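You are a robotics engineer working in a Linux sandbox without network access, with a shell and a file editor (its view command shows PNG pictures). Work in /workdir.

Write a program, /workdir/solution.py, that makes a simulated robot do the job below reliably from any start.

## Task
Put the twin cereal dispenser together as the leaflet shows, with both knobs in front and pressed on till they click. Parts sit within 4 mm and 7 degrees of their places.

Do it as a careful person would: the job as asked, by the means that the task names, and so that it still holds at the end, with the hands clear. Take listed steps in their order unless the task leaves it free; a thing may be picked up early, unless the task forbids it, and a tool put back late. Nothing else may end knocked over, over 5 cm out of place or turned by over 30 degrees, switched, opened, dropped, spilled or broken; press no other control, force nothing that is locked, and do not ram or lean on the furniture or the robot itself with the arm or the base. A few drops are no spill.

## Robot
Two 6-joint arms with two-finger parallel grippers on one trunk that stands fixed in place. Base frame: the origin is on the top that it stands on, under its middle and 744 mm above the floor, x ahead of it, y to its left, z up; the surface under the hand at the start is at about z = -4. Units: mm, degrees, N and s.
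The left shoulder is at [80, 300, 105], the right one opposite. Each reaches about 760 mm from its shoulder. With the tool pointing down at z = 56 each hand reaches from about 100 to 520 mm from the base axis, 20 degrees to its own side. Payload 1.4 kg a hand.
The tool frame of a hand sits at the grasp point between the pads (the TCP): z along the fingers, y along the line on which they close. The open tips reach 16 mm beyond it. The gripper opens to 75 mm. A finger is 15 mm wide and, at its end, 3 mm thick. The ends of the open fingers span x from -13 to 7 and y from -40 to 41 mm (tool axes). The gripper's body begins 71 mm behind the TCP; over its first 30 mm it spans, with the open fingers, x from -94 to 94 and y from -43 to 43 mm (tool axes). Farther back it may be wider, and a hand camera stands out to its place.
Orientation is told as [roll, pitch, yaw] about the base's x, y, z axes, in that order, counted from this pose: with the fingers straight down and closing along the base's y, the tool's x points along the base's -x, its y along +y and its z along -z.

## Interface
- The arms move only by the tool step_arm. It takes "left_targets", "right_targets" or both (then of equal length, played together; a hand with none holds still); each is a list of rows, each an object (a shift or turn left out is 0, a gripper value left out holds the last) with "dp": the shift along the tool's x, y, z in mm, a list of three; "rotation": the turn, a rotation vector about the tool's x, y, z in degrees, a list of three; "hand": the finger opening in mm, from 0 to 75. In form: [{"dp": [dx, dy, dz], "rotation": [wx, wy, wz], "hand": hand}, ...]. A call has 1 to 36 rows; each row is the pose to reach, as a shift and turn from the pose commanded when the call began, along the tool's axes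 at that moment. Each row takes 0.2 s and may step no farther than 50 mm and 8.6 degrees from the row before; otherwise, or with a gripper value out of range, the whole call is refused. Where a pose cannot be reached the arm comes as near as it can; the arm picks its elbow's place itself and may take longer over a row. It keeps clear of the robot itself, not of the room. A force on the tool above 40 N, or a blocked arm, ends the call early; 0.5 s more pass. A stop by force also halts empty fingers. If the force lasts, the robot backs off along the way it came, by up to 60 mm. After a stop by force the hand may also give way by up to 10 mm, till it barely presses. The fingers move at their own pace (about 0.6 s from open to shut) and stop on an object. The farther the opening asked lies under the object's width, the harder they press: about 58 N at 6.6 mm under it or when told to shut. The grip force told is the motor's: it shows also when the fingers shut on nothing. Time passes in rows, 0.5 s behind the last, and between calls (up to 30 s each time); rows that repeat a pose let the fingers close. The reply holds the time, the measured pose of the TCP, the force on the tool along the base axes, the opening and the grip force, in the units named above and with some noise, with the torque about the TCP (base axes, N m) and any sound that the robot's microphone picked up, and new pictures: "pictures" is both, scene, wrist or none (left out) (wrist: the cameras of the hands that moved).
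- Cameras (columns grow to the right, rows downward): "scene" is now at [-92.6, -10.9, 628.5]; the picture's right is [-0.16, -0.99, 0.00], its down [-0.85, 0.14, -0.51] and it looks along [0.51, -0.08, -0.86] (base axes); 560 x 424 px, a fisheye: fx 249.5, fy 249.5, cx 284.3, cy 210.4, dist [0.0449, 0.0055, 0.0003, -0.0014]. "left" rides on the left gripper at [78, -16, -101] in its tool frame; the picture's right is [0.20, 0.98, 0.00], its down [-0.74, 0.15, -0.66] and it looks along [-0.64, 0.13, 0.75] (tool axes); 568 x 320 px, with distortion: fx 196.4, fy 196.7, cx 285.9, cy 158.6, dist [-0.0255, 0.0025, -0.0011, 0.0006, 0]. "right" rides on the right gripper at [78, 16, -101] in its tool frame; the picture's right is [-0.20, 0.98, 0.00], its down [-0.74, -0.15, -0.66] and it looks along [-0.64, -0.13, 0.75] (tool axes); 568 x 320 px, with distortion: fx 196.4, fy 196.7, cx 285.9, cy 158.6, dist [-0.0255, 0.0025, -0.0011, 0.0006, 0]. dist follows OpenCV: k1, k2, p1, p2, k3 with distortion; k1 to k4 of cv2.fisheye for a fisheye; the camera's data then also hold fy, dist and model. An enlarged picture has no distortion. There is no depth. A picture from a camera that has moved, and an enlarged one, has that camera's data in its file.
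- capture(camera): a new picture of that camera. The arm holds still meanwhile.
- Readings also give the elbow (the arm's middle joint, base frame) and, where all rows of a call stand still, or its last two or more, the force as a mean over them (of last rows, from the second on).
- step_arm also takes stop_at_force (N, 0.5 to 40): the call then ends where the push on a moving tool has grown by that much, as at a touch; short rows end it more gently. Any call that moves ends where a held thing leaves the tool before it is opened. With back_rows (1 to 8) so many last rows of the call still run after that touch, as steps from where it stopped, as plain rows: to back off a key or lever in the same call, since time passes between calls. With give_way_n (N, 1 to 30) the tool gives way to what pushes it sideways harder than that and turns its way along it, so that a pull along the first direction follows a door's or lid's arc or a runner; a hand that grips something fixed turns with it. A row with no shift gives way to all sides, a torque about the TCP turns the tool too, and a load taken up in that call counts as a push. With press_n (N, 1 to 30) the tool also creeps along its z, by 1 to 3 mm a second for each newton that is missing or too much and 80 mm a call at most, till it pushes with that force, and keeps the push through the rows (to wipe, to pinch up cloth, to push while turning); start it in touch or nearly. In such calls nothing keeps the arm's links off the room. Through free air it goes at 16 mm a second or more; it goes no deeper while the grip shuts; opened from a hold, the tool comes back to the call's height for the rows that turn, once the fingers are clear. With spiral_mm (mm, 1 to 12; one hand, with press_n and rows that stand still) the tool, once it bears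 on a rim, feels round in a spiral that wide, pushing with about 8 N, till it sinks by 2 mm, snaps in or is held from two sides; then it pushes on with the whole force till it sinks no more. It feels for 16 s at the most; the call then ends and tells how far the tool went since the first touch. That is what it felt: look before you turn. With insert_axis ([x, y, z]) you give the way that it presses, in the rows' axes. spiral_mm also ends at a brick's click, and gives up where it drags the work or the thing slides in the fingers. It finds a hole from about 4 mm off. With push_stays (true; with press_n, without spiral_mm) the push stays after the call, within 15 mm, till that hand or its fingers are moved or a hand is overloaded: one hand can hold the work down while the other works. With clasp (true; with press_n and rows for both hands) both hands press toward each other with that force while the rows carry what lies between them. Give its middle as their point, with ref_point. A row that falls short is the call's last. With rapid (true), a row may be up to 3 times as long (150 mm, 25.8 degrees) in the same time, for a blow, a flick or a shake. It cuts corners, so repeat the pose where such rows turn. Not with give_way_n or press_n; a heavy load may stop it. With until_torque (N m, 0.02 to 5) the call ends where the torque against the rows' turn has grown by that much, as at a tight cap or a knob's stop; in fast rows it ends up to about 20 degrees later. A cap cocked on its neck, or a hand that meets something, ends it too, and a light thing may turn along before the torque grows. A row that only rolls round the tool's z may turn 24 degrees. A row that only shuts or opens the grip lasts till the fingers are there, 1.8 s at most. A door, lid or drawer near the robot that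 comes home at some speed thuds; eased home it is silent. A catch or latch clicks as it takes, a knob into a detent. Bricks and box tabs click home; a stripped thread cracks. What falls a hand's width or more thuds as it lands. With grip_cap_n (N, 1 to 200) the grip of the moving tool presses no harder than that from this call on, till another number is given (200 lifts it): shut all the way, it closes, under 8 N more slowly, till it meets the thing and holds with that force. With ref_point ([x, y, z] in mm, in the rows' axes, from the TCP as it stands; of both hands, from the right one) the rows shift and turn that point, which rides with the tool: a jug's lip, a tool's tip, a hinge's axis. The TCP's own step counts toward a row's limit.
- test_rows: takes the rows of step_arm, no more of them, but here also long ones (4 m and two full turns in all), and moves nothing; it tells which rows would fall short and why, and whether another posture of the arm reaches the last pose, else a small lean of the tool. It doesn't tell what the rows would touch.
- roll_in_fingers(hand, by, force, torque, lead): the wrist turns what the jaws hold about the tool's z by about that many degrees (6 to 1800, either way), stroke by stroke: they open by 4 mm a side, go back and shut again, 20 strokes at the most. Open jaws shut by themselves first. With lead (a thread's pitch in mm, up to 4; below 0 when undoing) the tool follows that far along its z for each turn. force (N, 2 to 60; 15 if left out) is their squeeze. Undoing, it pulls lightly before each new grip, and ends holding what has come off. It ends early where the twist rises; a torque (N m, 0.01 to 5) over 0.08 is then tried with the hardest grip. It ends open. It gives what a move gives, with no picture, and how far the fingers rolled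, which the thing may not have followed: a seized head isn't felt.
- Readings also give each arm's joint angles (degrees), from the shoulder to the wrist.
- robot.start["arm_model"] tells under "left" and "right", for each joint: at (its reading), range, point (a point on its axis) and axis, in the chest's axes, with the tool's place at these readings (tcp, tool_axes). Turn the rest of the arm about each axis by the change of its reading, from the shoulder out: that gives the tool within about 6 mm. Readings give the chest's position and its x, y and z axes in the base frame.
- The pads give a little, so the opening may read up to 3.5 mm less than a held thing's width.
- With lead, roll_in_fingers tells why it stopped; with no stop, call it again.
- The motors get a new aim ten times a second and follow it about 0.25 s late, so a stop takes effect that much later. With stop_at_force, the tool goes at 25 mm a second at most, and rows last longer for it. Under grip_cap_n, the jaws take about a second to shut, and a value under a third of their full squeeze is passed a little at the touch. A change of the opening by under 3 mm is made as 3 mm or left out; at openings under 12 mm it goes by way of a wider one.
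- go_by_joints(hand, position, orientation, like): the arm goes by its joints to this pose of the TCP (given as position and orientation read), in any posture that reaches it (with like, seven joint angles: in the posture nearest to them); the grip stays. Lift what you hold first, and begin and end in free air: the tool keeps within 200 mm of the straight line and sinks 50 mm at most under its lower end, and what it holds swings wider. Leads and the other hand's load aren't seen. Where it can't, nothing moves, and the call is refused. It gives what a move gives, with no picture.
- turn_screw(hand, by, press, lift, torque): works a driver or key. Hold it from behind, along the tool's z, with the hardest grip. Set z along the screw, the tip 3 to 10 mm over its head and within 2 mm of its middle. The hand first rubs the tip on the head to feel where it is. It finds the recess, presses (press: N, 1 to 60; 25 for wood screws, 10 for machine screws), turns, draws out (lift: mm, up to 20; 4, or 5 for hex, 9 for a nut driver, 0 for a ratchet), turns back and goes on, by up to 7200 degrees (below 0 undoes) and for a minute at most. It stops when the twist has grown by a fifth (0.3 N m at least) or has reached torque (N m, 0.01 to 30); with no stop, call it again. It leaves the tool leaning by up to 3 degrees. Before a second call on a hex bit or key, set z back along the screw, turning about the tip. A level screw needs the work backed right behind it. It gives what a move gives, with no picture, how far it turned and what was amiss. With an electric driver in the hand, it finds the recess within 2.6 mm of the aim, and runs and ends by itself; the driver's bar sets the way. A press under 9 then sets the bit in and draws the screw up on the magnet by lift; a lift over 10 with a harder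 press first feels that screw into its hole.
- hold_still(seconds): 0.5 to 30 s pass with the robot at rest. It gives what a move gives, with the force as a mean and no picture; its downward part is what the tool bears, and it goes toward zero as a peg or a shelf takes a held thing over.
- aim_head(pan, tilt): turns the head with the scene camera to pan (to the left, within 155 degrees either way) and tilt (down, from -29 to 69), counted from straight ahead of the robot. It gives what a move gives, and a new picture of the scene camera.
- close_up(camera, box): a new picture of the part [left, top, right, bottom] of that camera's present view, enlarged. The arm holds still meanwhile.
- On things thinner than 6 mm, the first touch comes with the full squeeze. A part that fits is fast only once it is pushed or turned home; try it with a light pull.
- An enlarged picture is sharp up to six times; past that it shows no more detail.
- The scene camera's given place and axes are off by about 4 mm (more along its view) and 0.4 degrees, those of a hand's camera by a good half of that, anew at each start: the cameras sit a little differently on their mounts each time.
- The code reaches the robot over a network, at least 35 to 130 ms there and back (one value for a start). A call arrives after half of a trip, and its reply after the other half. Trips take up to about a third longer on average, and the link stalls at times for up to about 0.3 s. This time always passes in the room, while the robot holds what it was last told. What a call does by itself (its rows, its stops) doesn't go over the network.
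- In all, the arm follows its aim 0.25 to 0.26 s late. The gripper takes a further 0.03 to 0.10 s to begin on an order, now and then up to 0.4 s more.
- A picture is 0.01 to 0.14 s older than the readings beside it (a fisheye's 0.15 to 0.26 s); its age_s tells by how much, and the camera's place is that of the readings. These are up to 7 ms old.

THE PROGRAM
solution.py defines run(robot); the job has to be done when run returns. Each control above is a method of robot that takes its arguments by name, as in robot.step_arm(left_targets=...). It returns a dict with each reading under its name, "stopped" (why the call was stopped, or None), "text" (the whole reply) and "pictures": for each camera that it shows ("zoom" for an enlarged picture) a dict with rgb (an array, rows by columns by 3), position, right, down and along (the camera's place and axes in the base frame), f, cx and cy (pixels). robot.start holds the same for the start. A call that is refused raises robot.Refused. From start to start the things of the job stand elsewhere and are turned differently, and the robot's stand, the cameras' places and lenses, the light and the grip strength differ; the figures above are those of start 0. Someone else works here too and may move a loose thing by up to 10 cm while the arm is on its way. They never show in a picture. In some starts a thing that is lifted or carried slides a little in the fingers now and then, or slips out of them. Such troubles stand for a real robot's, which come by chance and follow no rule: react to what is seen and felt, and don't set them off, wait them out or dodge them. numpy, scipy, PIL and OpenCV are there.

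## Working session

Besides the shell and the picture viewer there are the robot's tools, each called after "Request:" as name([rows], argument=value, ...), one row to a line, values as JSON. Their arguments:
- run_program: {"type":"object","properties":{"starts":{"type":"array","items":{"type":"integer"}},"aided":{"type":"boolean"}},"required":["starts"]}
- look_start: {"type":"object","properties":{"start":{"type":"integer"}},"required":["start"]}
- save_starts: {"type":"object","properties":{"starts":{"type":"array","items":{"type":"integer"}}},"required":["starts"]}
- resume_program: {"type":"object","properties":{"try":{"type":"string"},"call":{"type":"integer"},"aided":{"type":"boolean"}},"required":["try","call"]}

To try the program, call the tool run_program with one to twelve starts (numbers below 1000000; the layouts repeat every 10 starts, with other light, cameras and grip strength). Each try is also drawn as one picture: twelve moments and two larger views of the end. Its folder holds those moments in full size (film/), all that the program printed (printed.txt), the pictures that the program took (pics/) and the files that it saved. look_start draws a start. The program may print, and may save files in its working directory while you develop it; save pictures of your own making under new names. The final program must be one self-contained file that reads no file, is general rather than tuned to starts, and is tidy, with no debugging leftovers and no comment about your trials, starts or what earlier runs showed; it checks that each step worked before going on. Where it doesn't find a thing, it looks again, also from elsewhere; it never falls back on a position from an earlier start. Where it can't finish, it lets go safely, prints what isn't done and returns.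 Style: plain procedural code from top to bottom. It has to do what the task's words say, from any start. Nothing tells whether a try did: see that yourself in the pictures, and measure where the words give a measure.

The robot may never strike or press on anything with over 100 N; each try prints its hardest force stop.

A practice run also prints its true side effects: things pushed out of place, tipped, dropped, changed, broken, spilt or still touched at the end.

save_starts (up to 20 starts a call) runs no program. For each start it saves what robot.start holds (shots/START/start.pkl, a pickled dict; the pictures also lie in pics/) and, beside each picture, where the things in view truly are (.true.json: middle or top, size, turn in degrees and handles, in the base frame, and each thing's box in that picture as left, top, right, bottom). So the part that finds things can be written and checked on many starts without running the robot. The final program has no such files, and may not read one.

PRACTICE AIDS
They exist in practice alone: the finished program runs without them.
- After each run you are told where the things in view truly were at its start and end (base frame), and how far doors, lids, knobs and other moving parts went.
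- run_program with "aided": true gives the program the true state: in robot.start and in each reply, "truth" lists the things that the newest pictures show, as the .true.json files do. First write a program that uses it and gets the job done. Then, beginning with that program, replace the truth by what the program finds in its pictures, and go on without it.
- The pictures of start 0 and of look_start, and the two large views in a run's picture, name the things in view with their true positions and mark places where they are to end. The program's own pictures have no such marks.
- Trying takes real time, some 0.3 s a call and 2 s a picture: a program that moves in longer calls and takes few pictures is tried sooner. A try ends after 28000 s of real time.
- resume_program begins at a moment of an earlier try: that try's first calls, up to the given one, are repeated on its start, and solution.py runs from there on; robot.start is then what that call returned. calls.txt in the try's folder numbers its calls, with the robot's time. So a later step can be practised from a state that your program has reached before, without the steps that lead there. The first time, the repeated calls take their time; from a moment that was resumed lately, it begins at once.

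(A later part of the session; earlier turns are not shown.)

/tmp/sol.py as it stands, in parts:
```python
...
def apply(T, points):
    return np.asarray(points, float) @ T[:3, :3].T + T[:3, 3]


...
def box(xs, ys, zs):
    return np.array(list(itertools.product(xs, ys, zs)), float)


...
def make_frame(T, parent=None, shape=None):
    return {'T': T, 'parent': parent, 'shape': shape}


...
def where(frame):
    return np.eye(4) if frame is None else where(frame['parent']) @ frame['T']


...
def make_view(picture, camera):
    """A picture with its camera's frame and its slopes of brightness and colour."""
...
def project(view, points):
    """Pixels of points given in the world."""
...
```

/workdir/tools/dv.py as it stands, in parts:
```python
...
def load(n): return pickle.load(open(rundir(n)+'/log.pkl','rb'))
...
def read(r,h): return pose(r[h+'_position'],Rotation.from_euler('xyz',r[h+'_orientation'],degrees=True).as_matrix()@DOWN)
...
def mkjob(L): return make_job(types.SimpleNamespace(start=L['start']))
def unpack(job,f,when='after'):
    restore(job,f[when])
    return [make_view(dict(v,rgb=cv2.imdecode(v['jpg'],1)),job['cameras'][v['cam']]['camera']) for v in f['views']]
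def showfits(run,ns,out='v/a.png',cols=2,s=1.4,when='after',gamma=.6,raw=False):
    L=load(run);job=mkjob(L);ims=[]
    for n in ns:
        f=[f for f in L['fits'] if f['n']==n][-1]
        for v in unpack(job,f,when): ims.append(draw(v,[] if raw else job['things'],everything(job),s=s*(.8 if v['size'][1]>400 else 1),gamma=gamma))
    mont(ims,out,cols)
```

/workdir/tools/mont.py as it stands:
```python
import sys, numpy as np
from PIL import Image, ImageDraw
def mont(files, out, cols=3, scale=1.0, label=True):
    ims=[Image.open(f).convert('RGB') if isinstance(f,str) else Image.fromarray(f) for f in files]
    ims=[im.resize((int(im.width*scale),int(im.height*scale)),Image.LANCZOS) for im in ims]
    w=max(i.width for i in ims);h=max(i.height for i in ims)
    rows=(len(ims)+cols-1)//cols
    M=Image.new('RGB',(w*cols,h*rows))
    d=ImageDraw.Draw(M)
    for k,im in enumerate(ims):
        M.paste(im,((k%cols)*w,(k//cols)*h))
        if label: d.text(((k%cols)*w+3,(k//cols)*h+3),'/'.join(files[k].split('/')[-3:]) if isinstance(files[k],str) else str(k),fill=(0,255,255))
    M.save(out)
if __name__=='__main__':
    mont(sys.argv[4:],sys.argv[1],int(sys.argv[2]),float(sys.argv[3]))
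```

```bash
cd /workdir && ls runs/011_start0 runs/011_start0/film runs/011_start0/pics | head -120; python3 -c "
exec(open('tools/dv.py').read())
showfits(11,[55,57,126,63],cols=3,s=1.1,raw=True)
"; ls runs/00[2345]*/pics | head -150 | tr '\n' ' '
```

```text
runs/011_start0:
calls.txt
film
film.png
log.pkl
notes.txt
pics
printed.txt
solution.py

runs/011_start0/film:
00_363s.png
01_382s.png
02_431s.png
03_455s.png
04_480s.png
05_536s.png
06_567s.png
07_630s.png
08_664s.png
09_700s.png
10_778s.png
11_814s.png

runs/011_start0/pics:
268_zoom.json
268_zoom.png
287_zoom.json
287_zoom.png
288_left.json
288_left.png
290_zoom.json
290_zoom.png
292_zoom.json
292_zoom.png
295_zoom.json
295_zoom.png
298_zoom.json
298_zoom.png
301_zoom.json
301_zoom.png
308_left.json
308_left.png
322_zoom.json
322_zoom.png
328_left.json
328_left.png
330_left.json
330_left.png
333_left.json
333_left.png
336_left.json
336_left.png
339_left.json
339_left.png
340_zoom.json
340_zoom.png
341_zoom.json
341_zoom.png
345_left.json
345_left.png
346_zoom.json
346_zoom.png
347_zoom.json
347_zoom.png
350_left.json
350_left.png
351_zoom.json
351_zoom.png
352_zoom.json
352_zoom.png
359_left.json
359_left.png
360_zoom.json
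360_zoom.png
361_zoom.json
361_zoom.png
365_left.json
365_left.png
366_zoom.json
366_zoom.png
367_zoom.json
367_zoom.png
375_left.json
375_left.png
376_zoom.json
376_zoom.png
377_zoom.json
377_zoom.png
385_left.json
385_left.png
386_zoom.json
386_zoom.png
387_zoom.json
387_zoom.png
393_zoom.json
393_zoom.png
394_zoom.json
394_zoom.png
395_zoom.json
395_zoom.png
400_left.json
400_left.png
402_left.json
402_left.png
405_left.json
405_left.png
409_left.json
409_left.png
414_left.json
414_left.png
415_zoom.json
415_zoom.png
416_zoom.json
416_zoom.png
419_left.json
419_left.png
420_zoom.json
420_zoom.png
421_zoom.json
runs/002_start0/pics: 000_left.json 000_left.png 000_right.json 000_right.png 000_scene.json 000_scene.png 001_zoom.json 001_zoom.png 002_zoom.json 002_zoom.png 003_zoom.json 003_zoom.png 004_zoom.json 004_zoom.png 005_zoom.json 005_zoom.png 006_zoom.json 006_zoom.png 007_zoom.json 007_zoom.png 008_zoom.json 008_zoom.png 009_zoom.json 009_zoom.png  runs/003_start3/pics: 000_left.json 000_left.png 000_right.json 000_right.png 000_scene.json 000_scene.png 001_scene.json 001_scene.png 002_zoom.json 002_zoom.png 003_scene.json 003_scene.png 004_zoom.json 004_zoom.png 005_scene.json 005_scene.png 006_zoom.json 006_zoom.png 007_scene.json 007_scene.png 008_zoom.json 008_zoom.png 009_scene.json 009_scene.png 010_zoom.json 010_zoom.png 011_scene.json 011_scene.png 012_zoom.json 012_zoom.png 013_scene.json 013_scene.png 014_zoom.json 014_zoom.png 015_scene.json 015_scene.png 016_zoom.json 016_zoom.png 017_scene.json 017_scene.png 018_zoom.json 018_zoom.png 019_scene.json 019_scene.png 020_zoom.json 020_zoom.png 021_scene.json 021_scene.png 022_zoom.json 022_zoom.png 023_scene.json 023_scene.png 024_zoom.json 024_zoom.png 025_zoom.json 025_zoom.png 026_zoom.json 026_zoom.png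 027_zoom.json 027_zoom.png 028_zoom.json 028_zoom.png 029_zoom.json 029_zoom.png 030_zoom.json 030_zoom.png  runs/004_start3/pics: 000_left.json 000_left.png 000_right.json 000_right.png 000_scene.json 000_scene.png 004_scene.json 004_scene.png 005_zoom.json 005_zoom.png 006_right.json 006_right.png 007_zoom.json 007_zoom.png 008_right.json 008_right.png 010_zoom.json 010_zoom.png 011_right.json 011_right.png 012_zoom.json 012_zoom.png 013_right.json 013_right.png 015_zoom.json 015_zoom.png 016_right.json 016_right.png 017_zoom.json 017_zoom.png 018_right.json 018_right.png 020_zoom.json 020_zoom.png 021_right.json 021_right.png 022_zoom.json 022_zoom.png 023_right.json 023_right.png  runs/005_start3/pics: 000_left.json 000_left.png 000_right.json 000_right.png 000_scene.json 000_scene.png 006_scene.json 006_scene.png 007_zoom.json 007_zoom.png 010_zoom.json 010_zoom.png 014_zoom.json 
```

View /workdir/v/a.png

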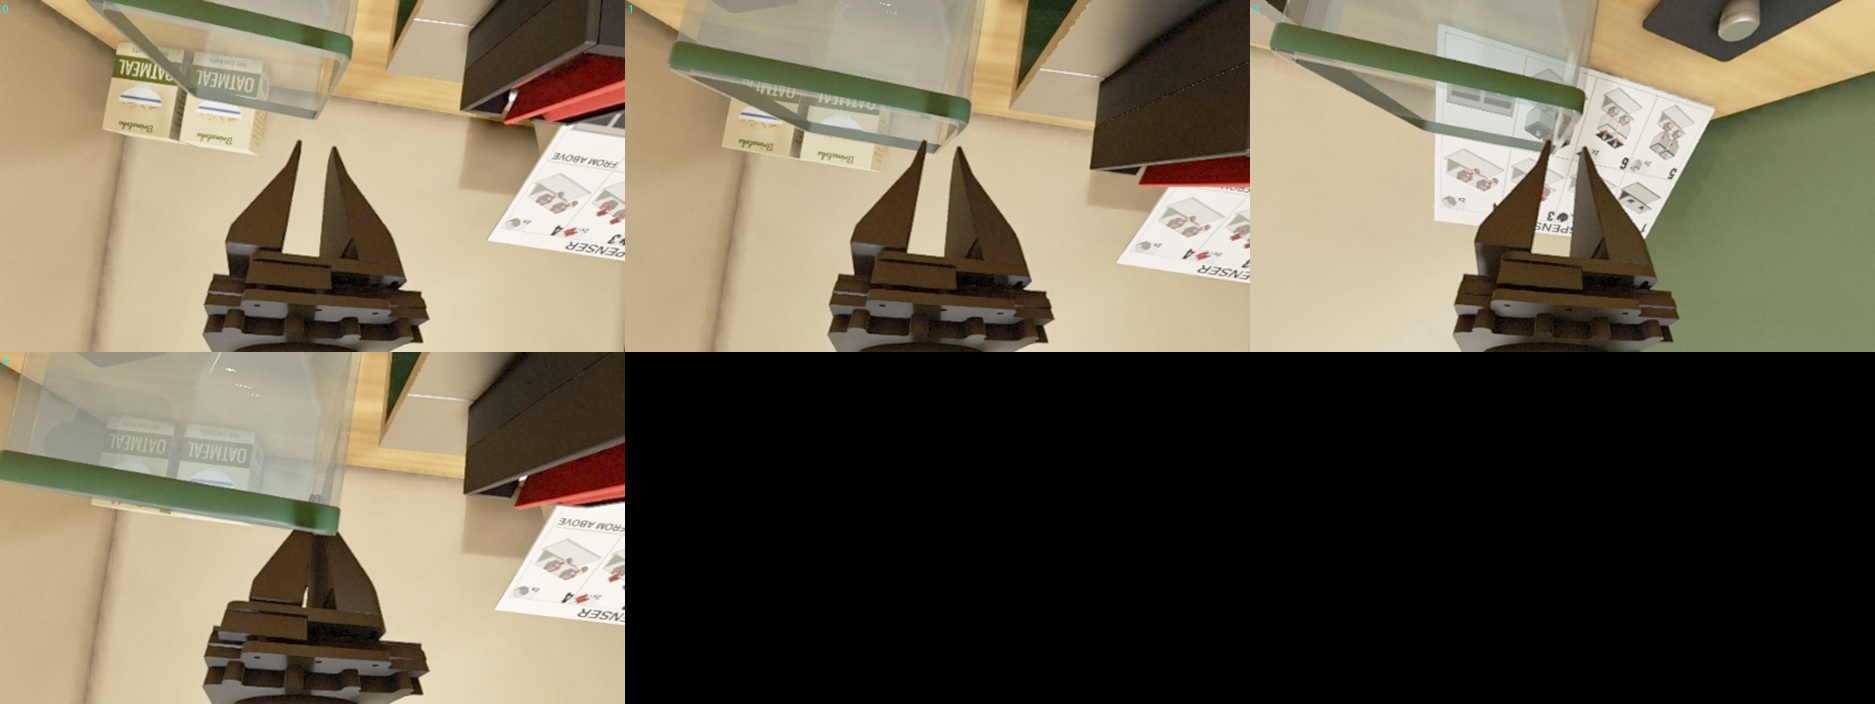

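```bash
cd /workdir && python3 -c "
exec(open('tools/dv.py').read())
showfits(11,[119,152],cols=3,s=1.15,raw=True)
"; cat dev/models.py | head -60; cat dev/bundle.py | head -60
```

```text
def m_stand(p):
    h=p['hole']/2;x=p['hx'];y=p['hy'];zs=(113-p['th'],113);f,b,w=p['f'],p['b'],p['w']
    c=p['c']
    base=np.vstack([box((-80,80),(-135,135),(0,p['bh']-c)),box((c-80,80-c),(c-135,135-c),(p['bh'],))]) if c else box((-80,80),(-135,135),(0,p['bh']))
    return make_shape([base,box((f,x-h),(-w,w),zs),box((x+h,b),(-w,w),zs)]+[box((x-h,x+h),ys,zs) for ys in ((-w,-y-h),(h-y,y-h),(y+h,w))]+[box((p['wf'],b),(-p['ww'],p['ww']),(p['bh'],zs[0]))],6)
P_stand=dict(hole=48,hx=-15,hy=64,th=6,f=-55,b=65,w=125,bh=8,wf=57,ww=125,c=0)
def m_chute(p):
    o=p['o'];i=o-p['t'];z0=p['z0'];H=p['H'];n=p['n'];c=p['c'];zn=p['zn'];s=p['s'];ii=o-p['t2']
    side=box((-o,o),(i,o),(z0,H))
    cheek=np.array([[x,y,z] for x in (ii,o) for y,z in ((n,z0),(i,z0),(i,H),(n+c,H),(n,H-p['c2']))],float)
    B=around(side,2)+around(cheek,2)+around(cheek*[1,-1,1],2)+around(box((ii,o),(-n,n),(z0,zn)),2)+around(box((-s,s-3),(s-3,s),(0,z0)),4)
    return make_shape(B,3)
P_chute=dict(o=29,t=3,t2=3,z0=16,H=62,n=6,c=4,c2=4,zn=46,s=22.5)
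def m_wheel(p):
    r=p['r']
    shaft=along_x(ring(r-p['c'],-p['front']),ring(r,p['c']-p['front']),ring(r,p['L']-p['front']))
    return make_shape([shaft]+around(box((-p['pl'],p['pl']),(3,p['R']),(-p['t'],p['t'])),6,(1,0,0)),3)
P_wheel=dict(r=5,c=1.5,front=53,L=84,pl=22,R=23,t=1.2)
def m_knob(p):
    def lobe(R,x):
        a=np.radians([-30,-20,-10,0,10,20,30]);r=R-p['d']*(1-np.cos(6*a))/2
        return np.vstack([np.c_[np.full(7,x),r*np.cos(a),r*np.sin(a)],[x,0,0]])
    L=p['L']
    return make_shape([np.vstack(around(np.vstack([lobe(p['R']-p['c'],-L),lobe(p['R'],p['c2']-L),lobe(p['R'],L)]),6,(1,0,0)))],2)
P_knob=dict(R=19,d=2.5,c=2,c2=2,L=12)
def m_lid(p):
    c=p['c']
    plate=np.vstack([rounded_square(p['h'],p['r'],p['z0']),rounded_square(p['h'],p['r'],p['z1']-c),rounded_square(p['h']-c,p['r']-c,p['z1'])])
    k=np.vstack([ring(p['kr'],p['z1']),ring(p['kr'],p['H']-p['kc']),ring(p['kr']-p['kc'],p['H'])])
    return make_shape([plate,k],4)
P_lid=dict(h=56,r=7,z0=8,z1=13,c=1.5,kr=12,kc=2,H=33)
def m_hopper(p):
    h=p['h'];r=p['r'];t=p['t']
    rim=around(box((h-t,h),(r-h,h-r),(p['z0'],p['H'])),4)
    k=p['k']
    body=np.vstack([rounded_square(p['b'],5,p['z0']),rounded_square(p['b'],5,p['zb']),rounded_square(p['k2'],4,p['zk'])])
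    collar=np.vstack([rounded_square(k,3,0),rounded_square(k,3,p['zk'])])
    return make_shape(rim+[body,collar],4,clear=(4,5))
P_hopper=dict(h=55,r=7,t=3,z0=142,H=150,b=54,zb=50,k=33,k2=31,zk=12)
exec(open('/workdir/tools/dv.py').read());exec(open('/workdir/dev/models.py').read())
from scipy.optimize import least_squares
from scipy.spatial import cKDTree
import os
P_stand.update(b=70,f=-50,hx=-10,th=5,wf=62,c=1);P_chute.update(zn=40);P_wheel.update(pl=23,front=52);P_lid.update(kr=13)
NAMES='stand chute wheel knob lid hopper'.split()
SH={n:globals()['m_'+n](globals()['P_'+n]) for n in NAMES}
HS={h:dict(make_shape(hand_bodies(h,75)[:5],10),grown=3) for h in BASE}
def model(h,q,x):
    Ls=link_poses(h,q);rad=lambda k:(Ls[k,:2,3]-BASE[h][:2])@Ls[0,:2,0]
    g=(rad(4)+rad(6))/2
    tau=np.array([0,(rad(2)-rad(1))*1.2+(rad(3)-rad(1))*1+(g-rad(1))*1,(rad(3)-rad(2))+(g-rad(2)),(g-rad(3)),0])[[0,1,1,1,1,1]]*0
    tau[1]=(rad(2)-rad(1))*1.2+(rad(3)-rad(1))+(g-rad(1));tau[2]=(rad(3)-rad(2))+(g-rad(2));tau[3]=(g-rad(3))*4;tau[4]=300*np.sin(np.radians(q[4]))
    return moved(pose(BASE[h]),x[:6])@pose(-BASE[h])@moved(forward(h,q+x[6:12]+x[12:18]*tau/500),x[18:24])
SIG=np.r_[[1,1,1,.2,.2,.2],[2]*6,[.7]*6,[2,2,2,.3,.3,.3]]
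if not os.path.exists('dev/views.pkl'):
  DATA={n:[] for n in NAMES};CAL={}
  for s in (0,26,7):
    L=load((6,s));st=L[0][2];T=st['truth'];z0=np.mean([t['centre'][2]-(t['size'][1 if t['tilt'] else 2])/2 for t in T[:11]])
    F=[]
    for t in T[:11]:
        n=t['name'].split()[-1];z=z0+dict(wheel=20.5,knob=16.7).get(n,0)
        F.append(make_frame(pose(t['centre'][:2]+[z],[0,0,t['yaw']+90])@pose([10 if n=='wheel' else 0,0,0]),None,SH[n]));F[-1]['n']=n
    for h in BASE:
        obs=[];x=np.zeros(24)
        for n,k,r,c in L:
            if n=='step_arm' and h in r['pictures']:
                pic=r['pictures'][h];q=joints_for(h,read(r,h))
                hand=make_frame(model(h,q,x),None,HS[h]);cam=make_frame(inv(read(r,h))@told_pose(pic),hand);v=make_view(pic,cam)
                FF=[f for f in F if f['shape'] is not SH['hopper']]
                if not obs: f,C=fit([v],FF,[(hand,[5,5,5,3,3,3])],F+[hand],tries=200)
                f,C=fit([v],FF,[(hand,[5,5,5,1,1,1])],F+[hand],tries=60)
                obs.append((q,hand['T']));DATA['stand'].append((pic,inv(F[0]['T'])@where(cam),h,inv(F[0]['T'])@hand['T']))
                res=lambda x:np.r_[np.ravel([offset(model(h,q,x),M)/[1,1,1,.25,.25,.25] for q,M in obs]),x/SIG]
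                x=least_squares(res,x).x
        print(s,h,'off',x[6:12],'comp',x[13:17],'mount',x[18:21],'res',np.std([offset(model(h,q,x),M) for q,M in obs],0))
        for i,(n,k,r,c) in enumerate(L):
            if n=='close_up' and isinstance(c['tag'],int) and (k['camera']==h or k['camera']=='scene' and h=='left'):
                pic=r['pictures']['zoom'];fr=dict(F[c['tag']])
                if k['camera']=='scene': cam=make_frame(told_pose(pic));bl=[]
                else:
                    R=read(L[i-1][2],h);hand=make_frame(model(h,joints_for(h,R),x),None,HS[h]);cam=make_frame(inv(R)@told_pose(pic),hand);bl=[hand]
                v=make_view(pic,cam);T0=fr['T']
                f,C=fit([v],[fr],[(fr,[4,4,3,1,1,1])],bl,tries=150)
                if f[0]>.25: DATA[fr['n']].append((pic,inv(fr['T'])@where(cam),h if bl else None,inv(fr['T'])@hand['T']))
                else: print('   bad',s,i,fr['n'],f)
  pickle.dump(DATA,open('dev/views.pkl','wb'))
DATA=pickle.load(open('dev/views.pkl','rb'))
def bundle(name,P,build,fixed=(),iters=7):
    keys=[k for k in P if k not in fixed];V=[]
    for pic,cam,h,hand in DATA[name]:
        V.append((make_view(pic,make_frame(cam)),make_frame(np.eye(4)),[make_frame(hand,None,HS[h])] if h else []))
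    for it,sig in enumerate(np.geomspace(3,.9,iters)):
        sh=build(P);D=[]
        for k in keys:
            s2=build(dict(P,**{k:P[k]+.003}));d,i=cKDTree(np.c_[s2['point'],s2['n1']+s2['n2']]).query(np.c_[sh['point'],sh['n1']+sh['n2']])
            D.append((s2['point'][i]-sh['point'])/.003*(d<.02)[:,None])
        D=np.array(D);tree=cKDTree(sh['point']);Hs=np.eye(len(keys))*.5;g=np.zeros(len(keys));FS=[]
        for v,fr,bl in V:
            fr['shape']=sh;sp=np.diag([2,2,2,1,1,1.])
```

View /workdir/v/a.png

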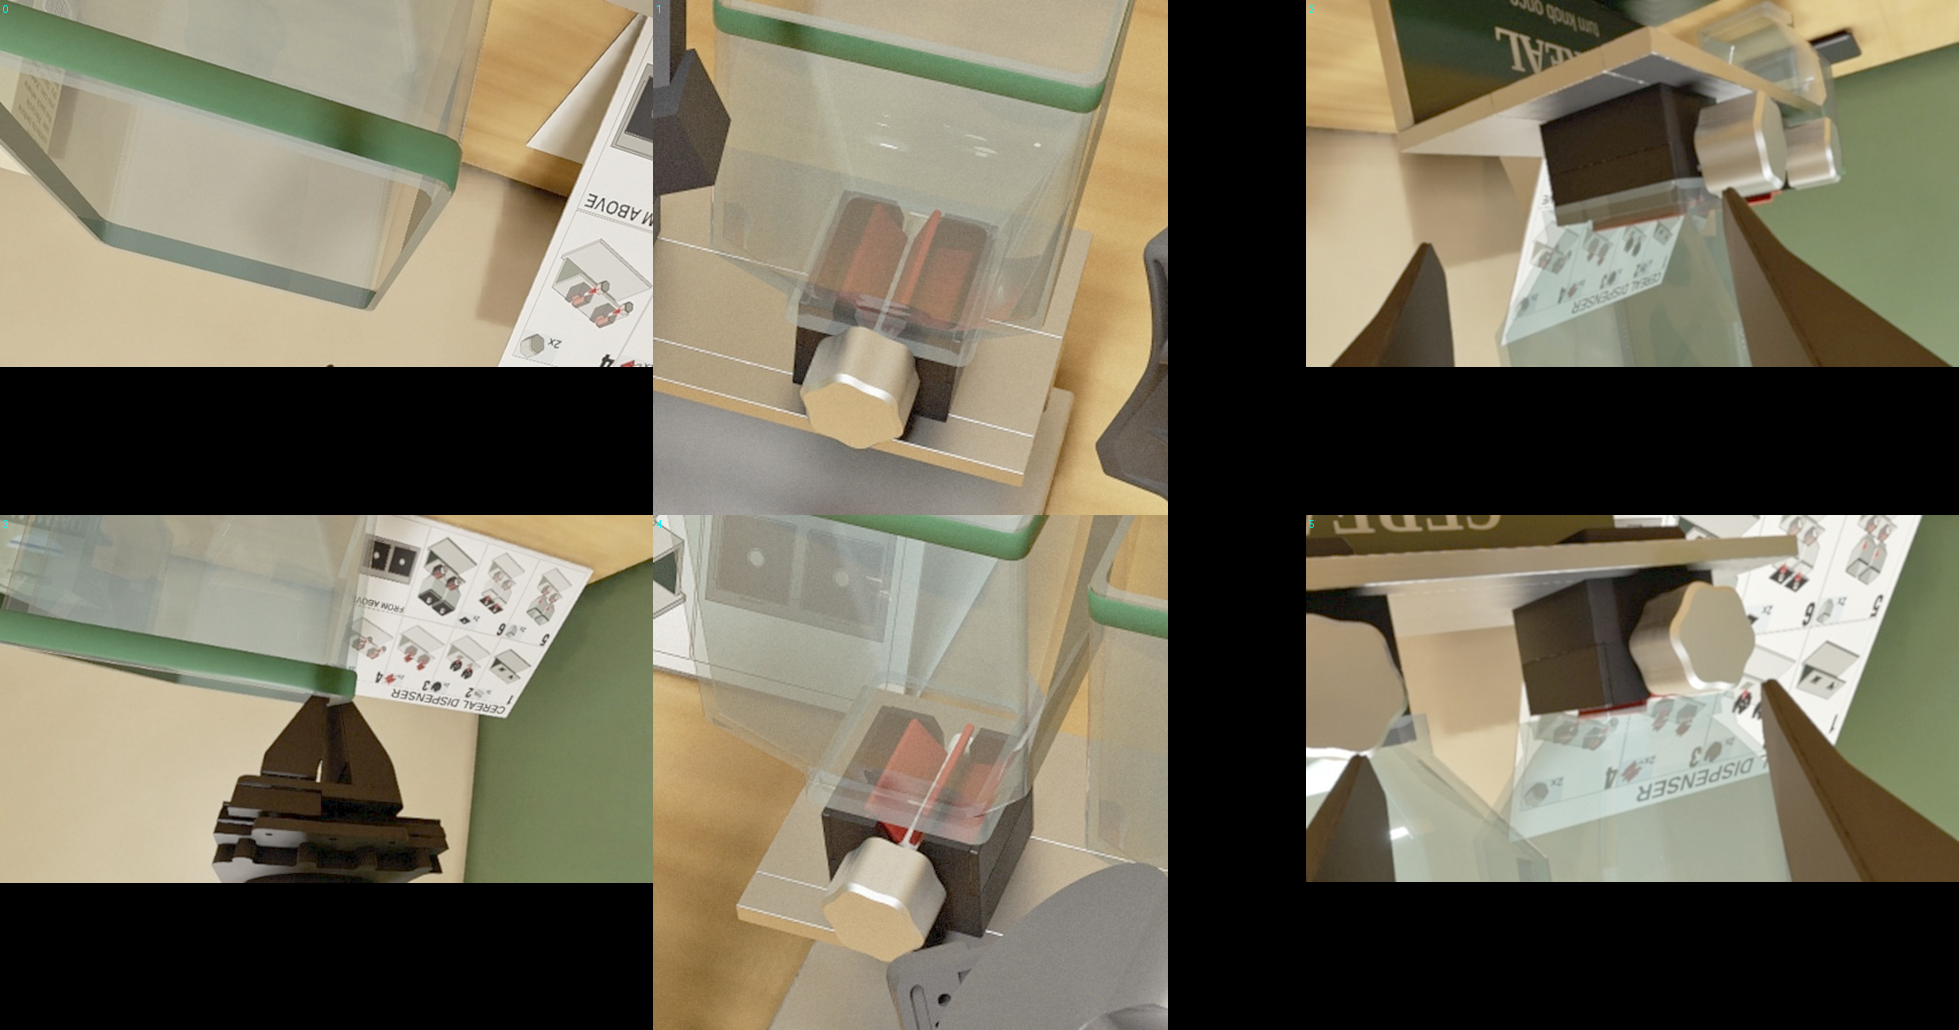

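View /workdir/runs/011_start0/film.png

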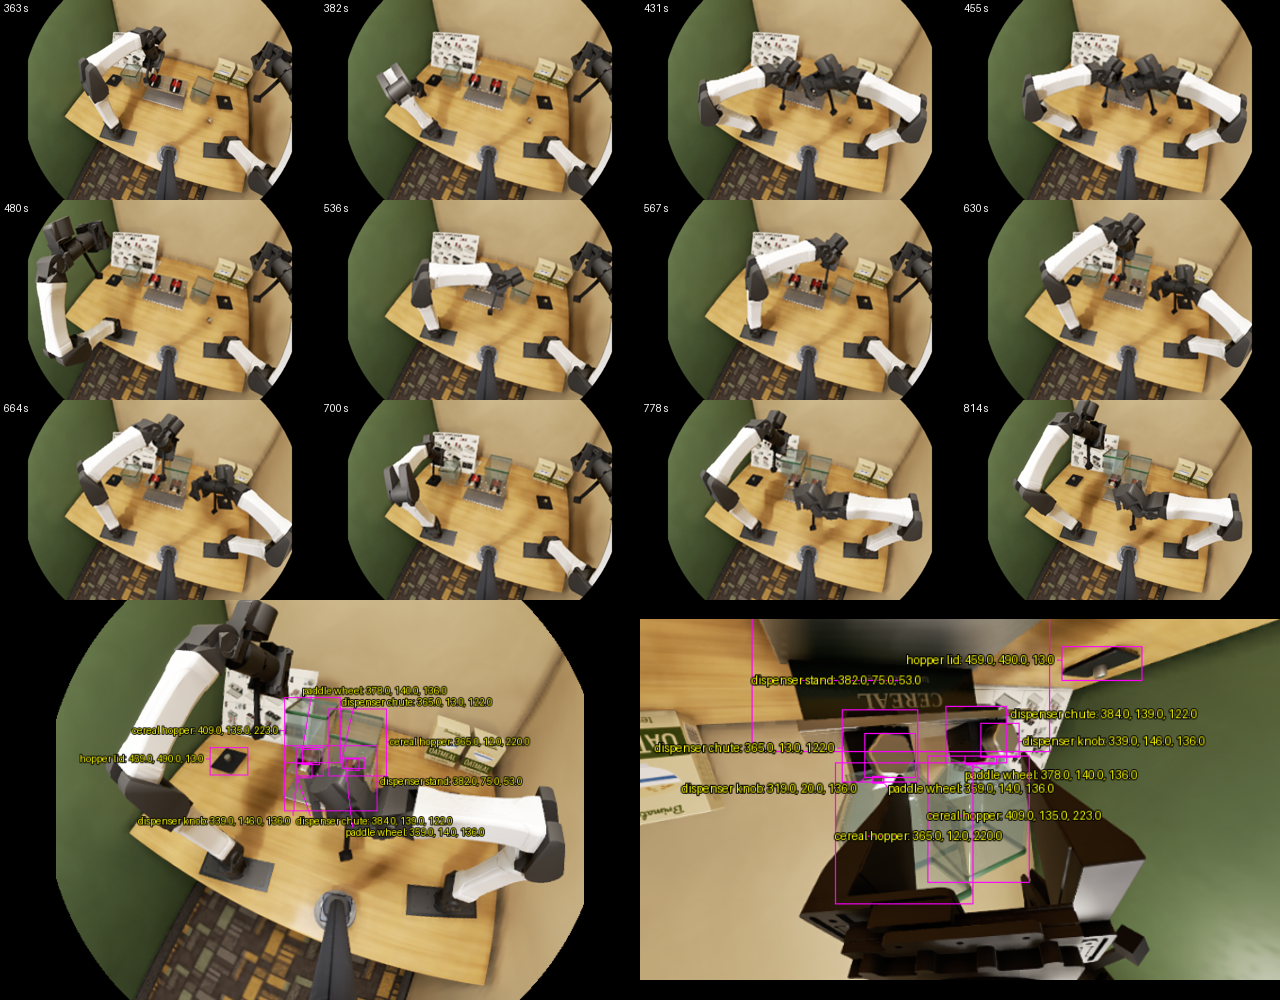

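```bash
cd /workdir && python3 -c "
exec(open('tools/dv.py').read())
D=pickle.load(open('dev/views.pkl','rb'))
print({k:len(v) for k,v in D.items()})
ims=[cv2.resize(np.asarray(p['rgb']),None,fx=.75,fy=.75) for p,c,h,hd in D['hopper']]
print([ (i,h,c[:3,3].round().tolist()) for i,(p,c,h,hd) in enumerate(D['hopper'])])
mont(ims,'v/a.png',5)
"
```

```text
{'stand': 51, 'chute': 24, 'wheel': 23, 'knob': 18, 'lid': 20, 'hopper': 21}
[(0, None, [-504.0, -336.0, 633.0]), (1, None, [-488.0, -11.0, 645.0]), (2, 'left', [-179.0, -143.0, 274.0]), (3, 'left', [-206.0, -113.0, 226.0]), (4, 'left', [-202.0, 88.0, 265.0]), (5, 'right', [16.0, -233.0, 151.0]), (6, 'right', [-1.0, -264.0, 159.0]), (7, 'right', [-37.0, -206.0, 200.0]), (8, None, [-519.0, -321.0, 628.0]), (9, None, [-534.0, -9.0, 641.0]), (10, 'left', [-195.0, 187.0, 230.0]), (11, 'left', [-110.0, -126.0, 263.0]), (12, 'left', [-167.0, 137.0, 190.0]), (13, None, [-457.0, -372.0, 630.0]), (14, None, [-544.0, -1.0, 633.0]), (15, 'left', [-193.0, 6.0, 275.0]), (16, 'left', [-233.0, 108.0, 143.0]), (17, 'left', [-257.0, -7.0, 218.0]), (18, 'right', [-18.0, -233.0, 161.0]), (19, 'right', [-24.0, -229.0, 250.0]), (20, 'right', [-131.0, -103.0, 268.0])]
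```

View /workdir/v/a.png

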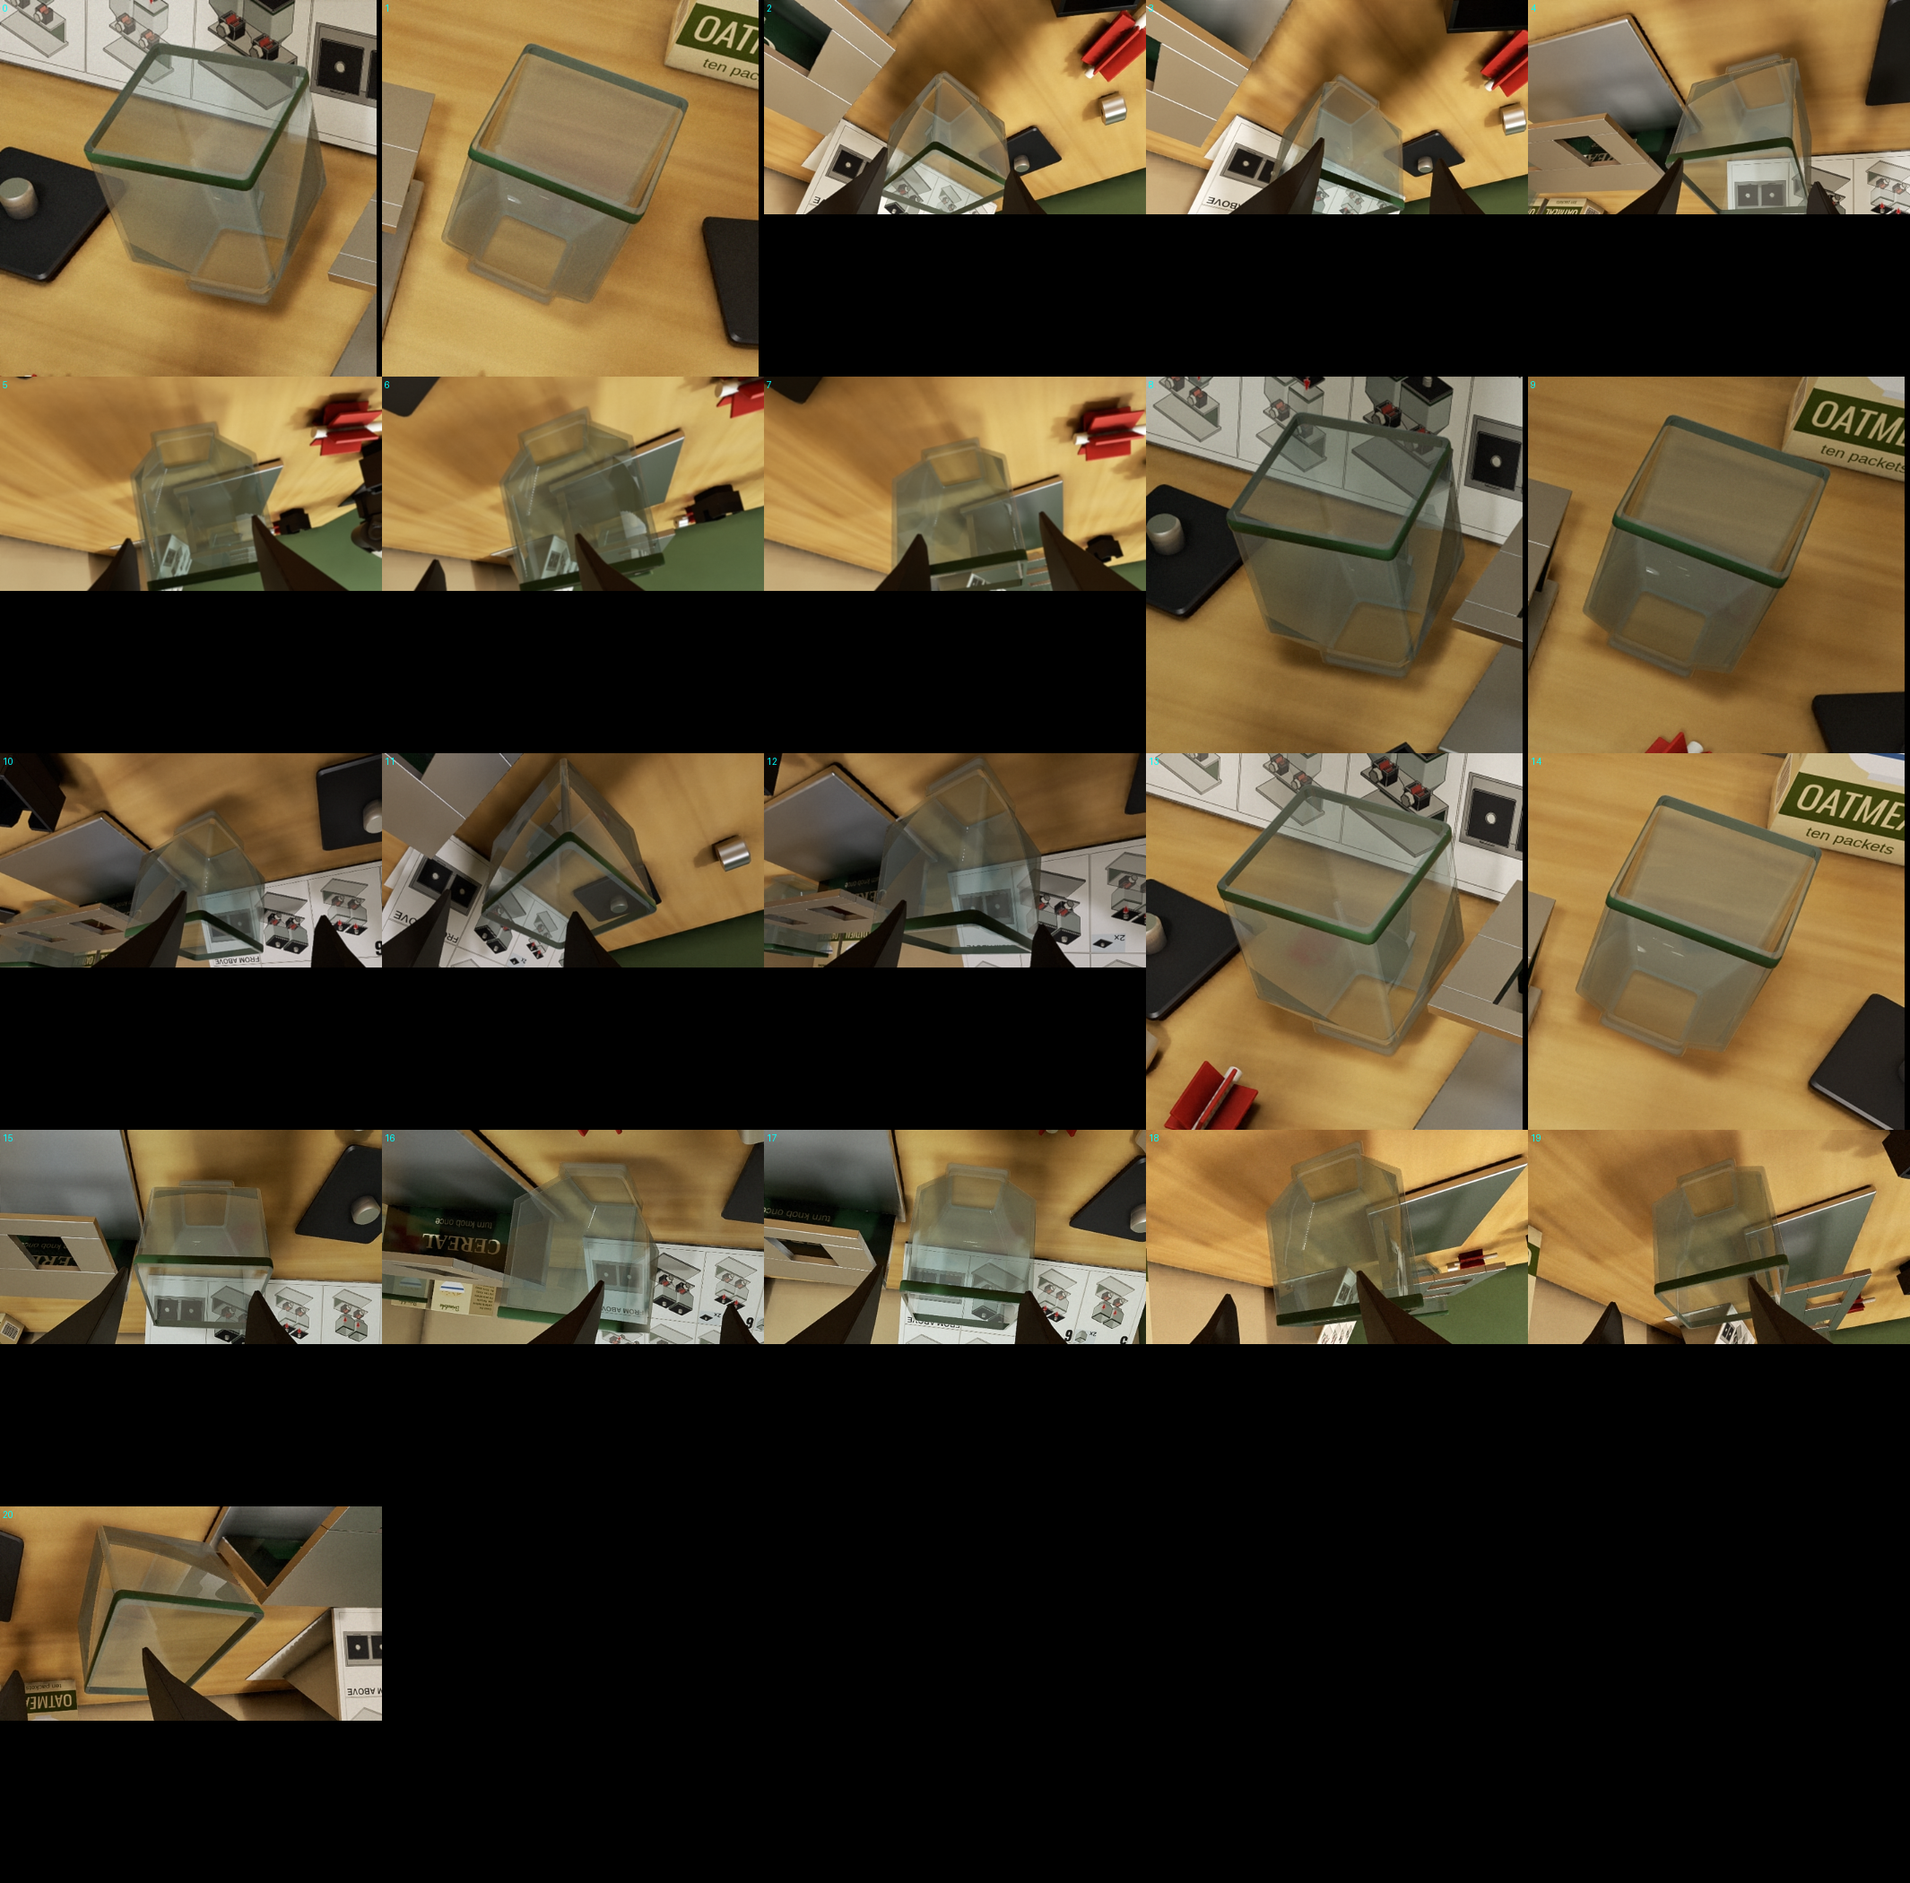

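```bash
cd /workdir && python3 -c "
exec(open('tools/dv.py').read())
D=pickle.load(open('dev/views.pkl','rb'))
ims=[]
def crop(v,T,c,r):
    px=project(v,apply(T,box(*[(a-r,a+r) for a in c])));lo=np.maximum(px.min(0),0).astype(int);hi=px.max(0).astype(int)
    im=np.asarray(v['rgb'])[lo[1]:hi[1],lo[0]:hi[0]].astype(np.float32);im=cv2.GaussianBlur(im,(0,0),.5)
    a,b=np.percentile(im,[1,99],axis=(0,1));im=np.clip((im-a)/(b-a),0,1)*255
    return cv2.resize(im.astype(np.uint8),(480,int(480*im.shape[0]/im.shape[1])),interpolation=cv2.INTER_CUBIC)[:440]
for i in (0,1,5,16):
    p,c,h,hd=D['hopper'][i];im=crop(make_view(p,make_frame(c)),np.eye(4),(0,0,10),34);ims.append(im if h is None else im[::-1,::-1].copy())
L=load(11);job=mkjob(L)
f=[f for f in L['fits'] if f['n']==119][-1];V=unpack(job,f);T=where(job['things'][f['subjects'][0][0]])
ims+= [crop(V[1],T,(0,0,10),34),crop(V[2],T,(0,0,10),30)[::-1,::-1].copy()]
mont(ims,'v/a.png',3)
"
```

```text
(no output)
```

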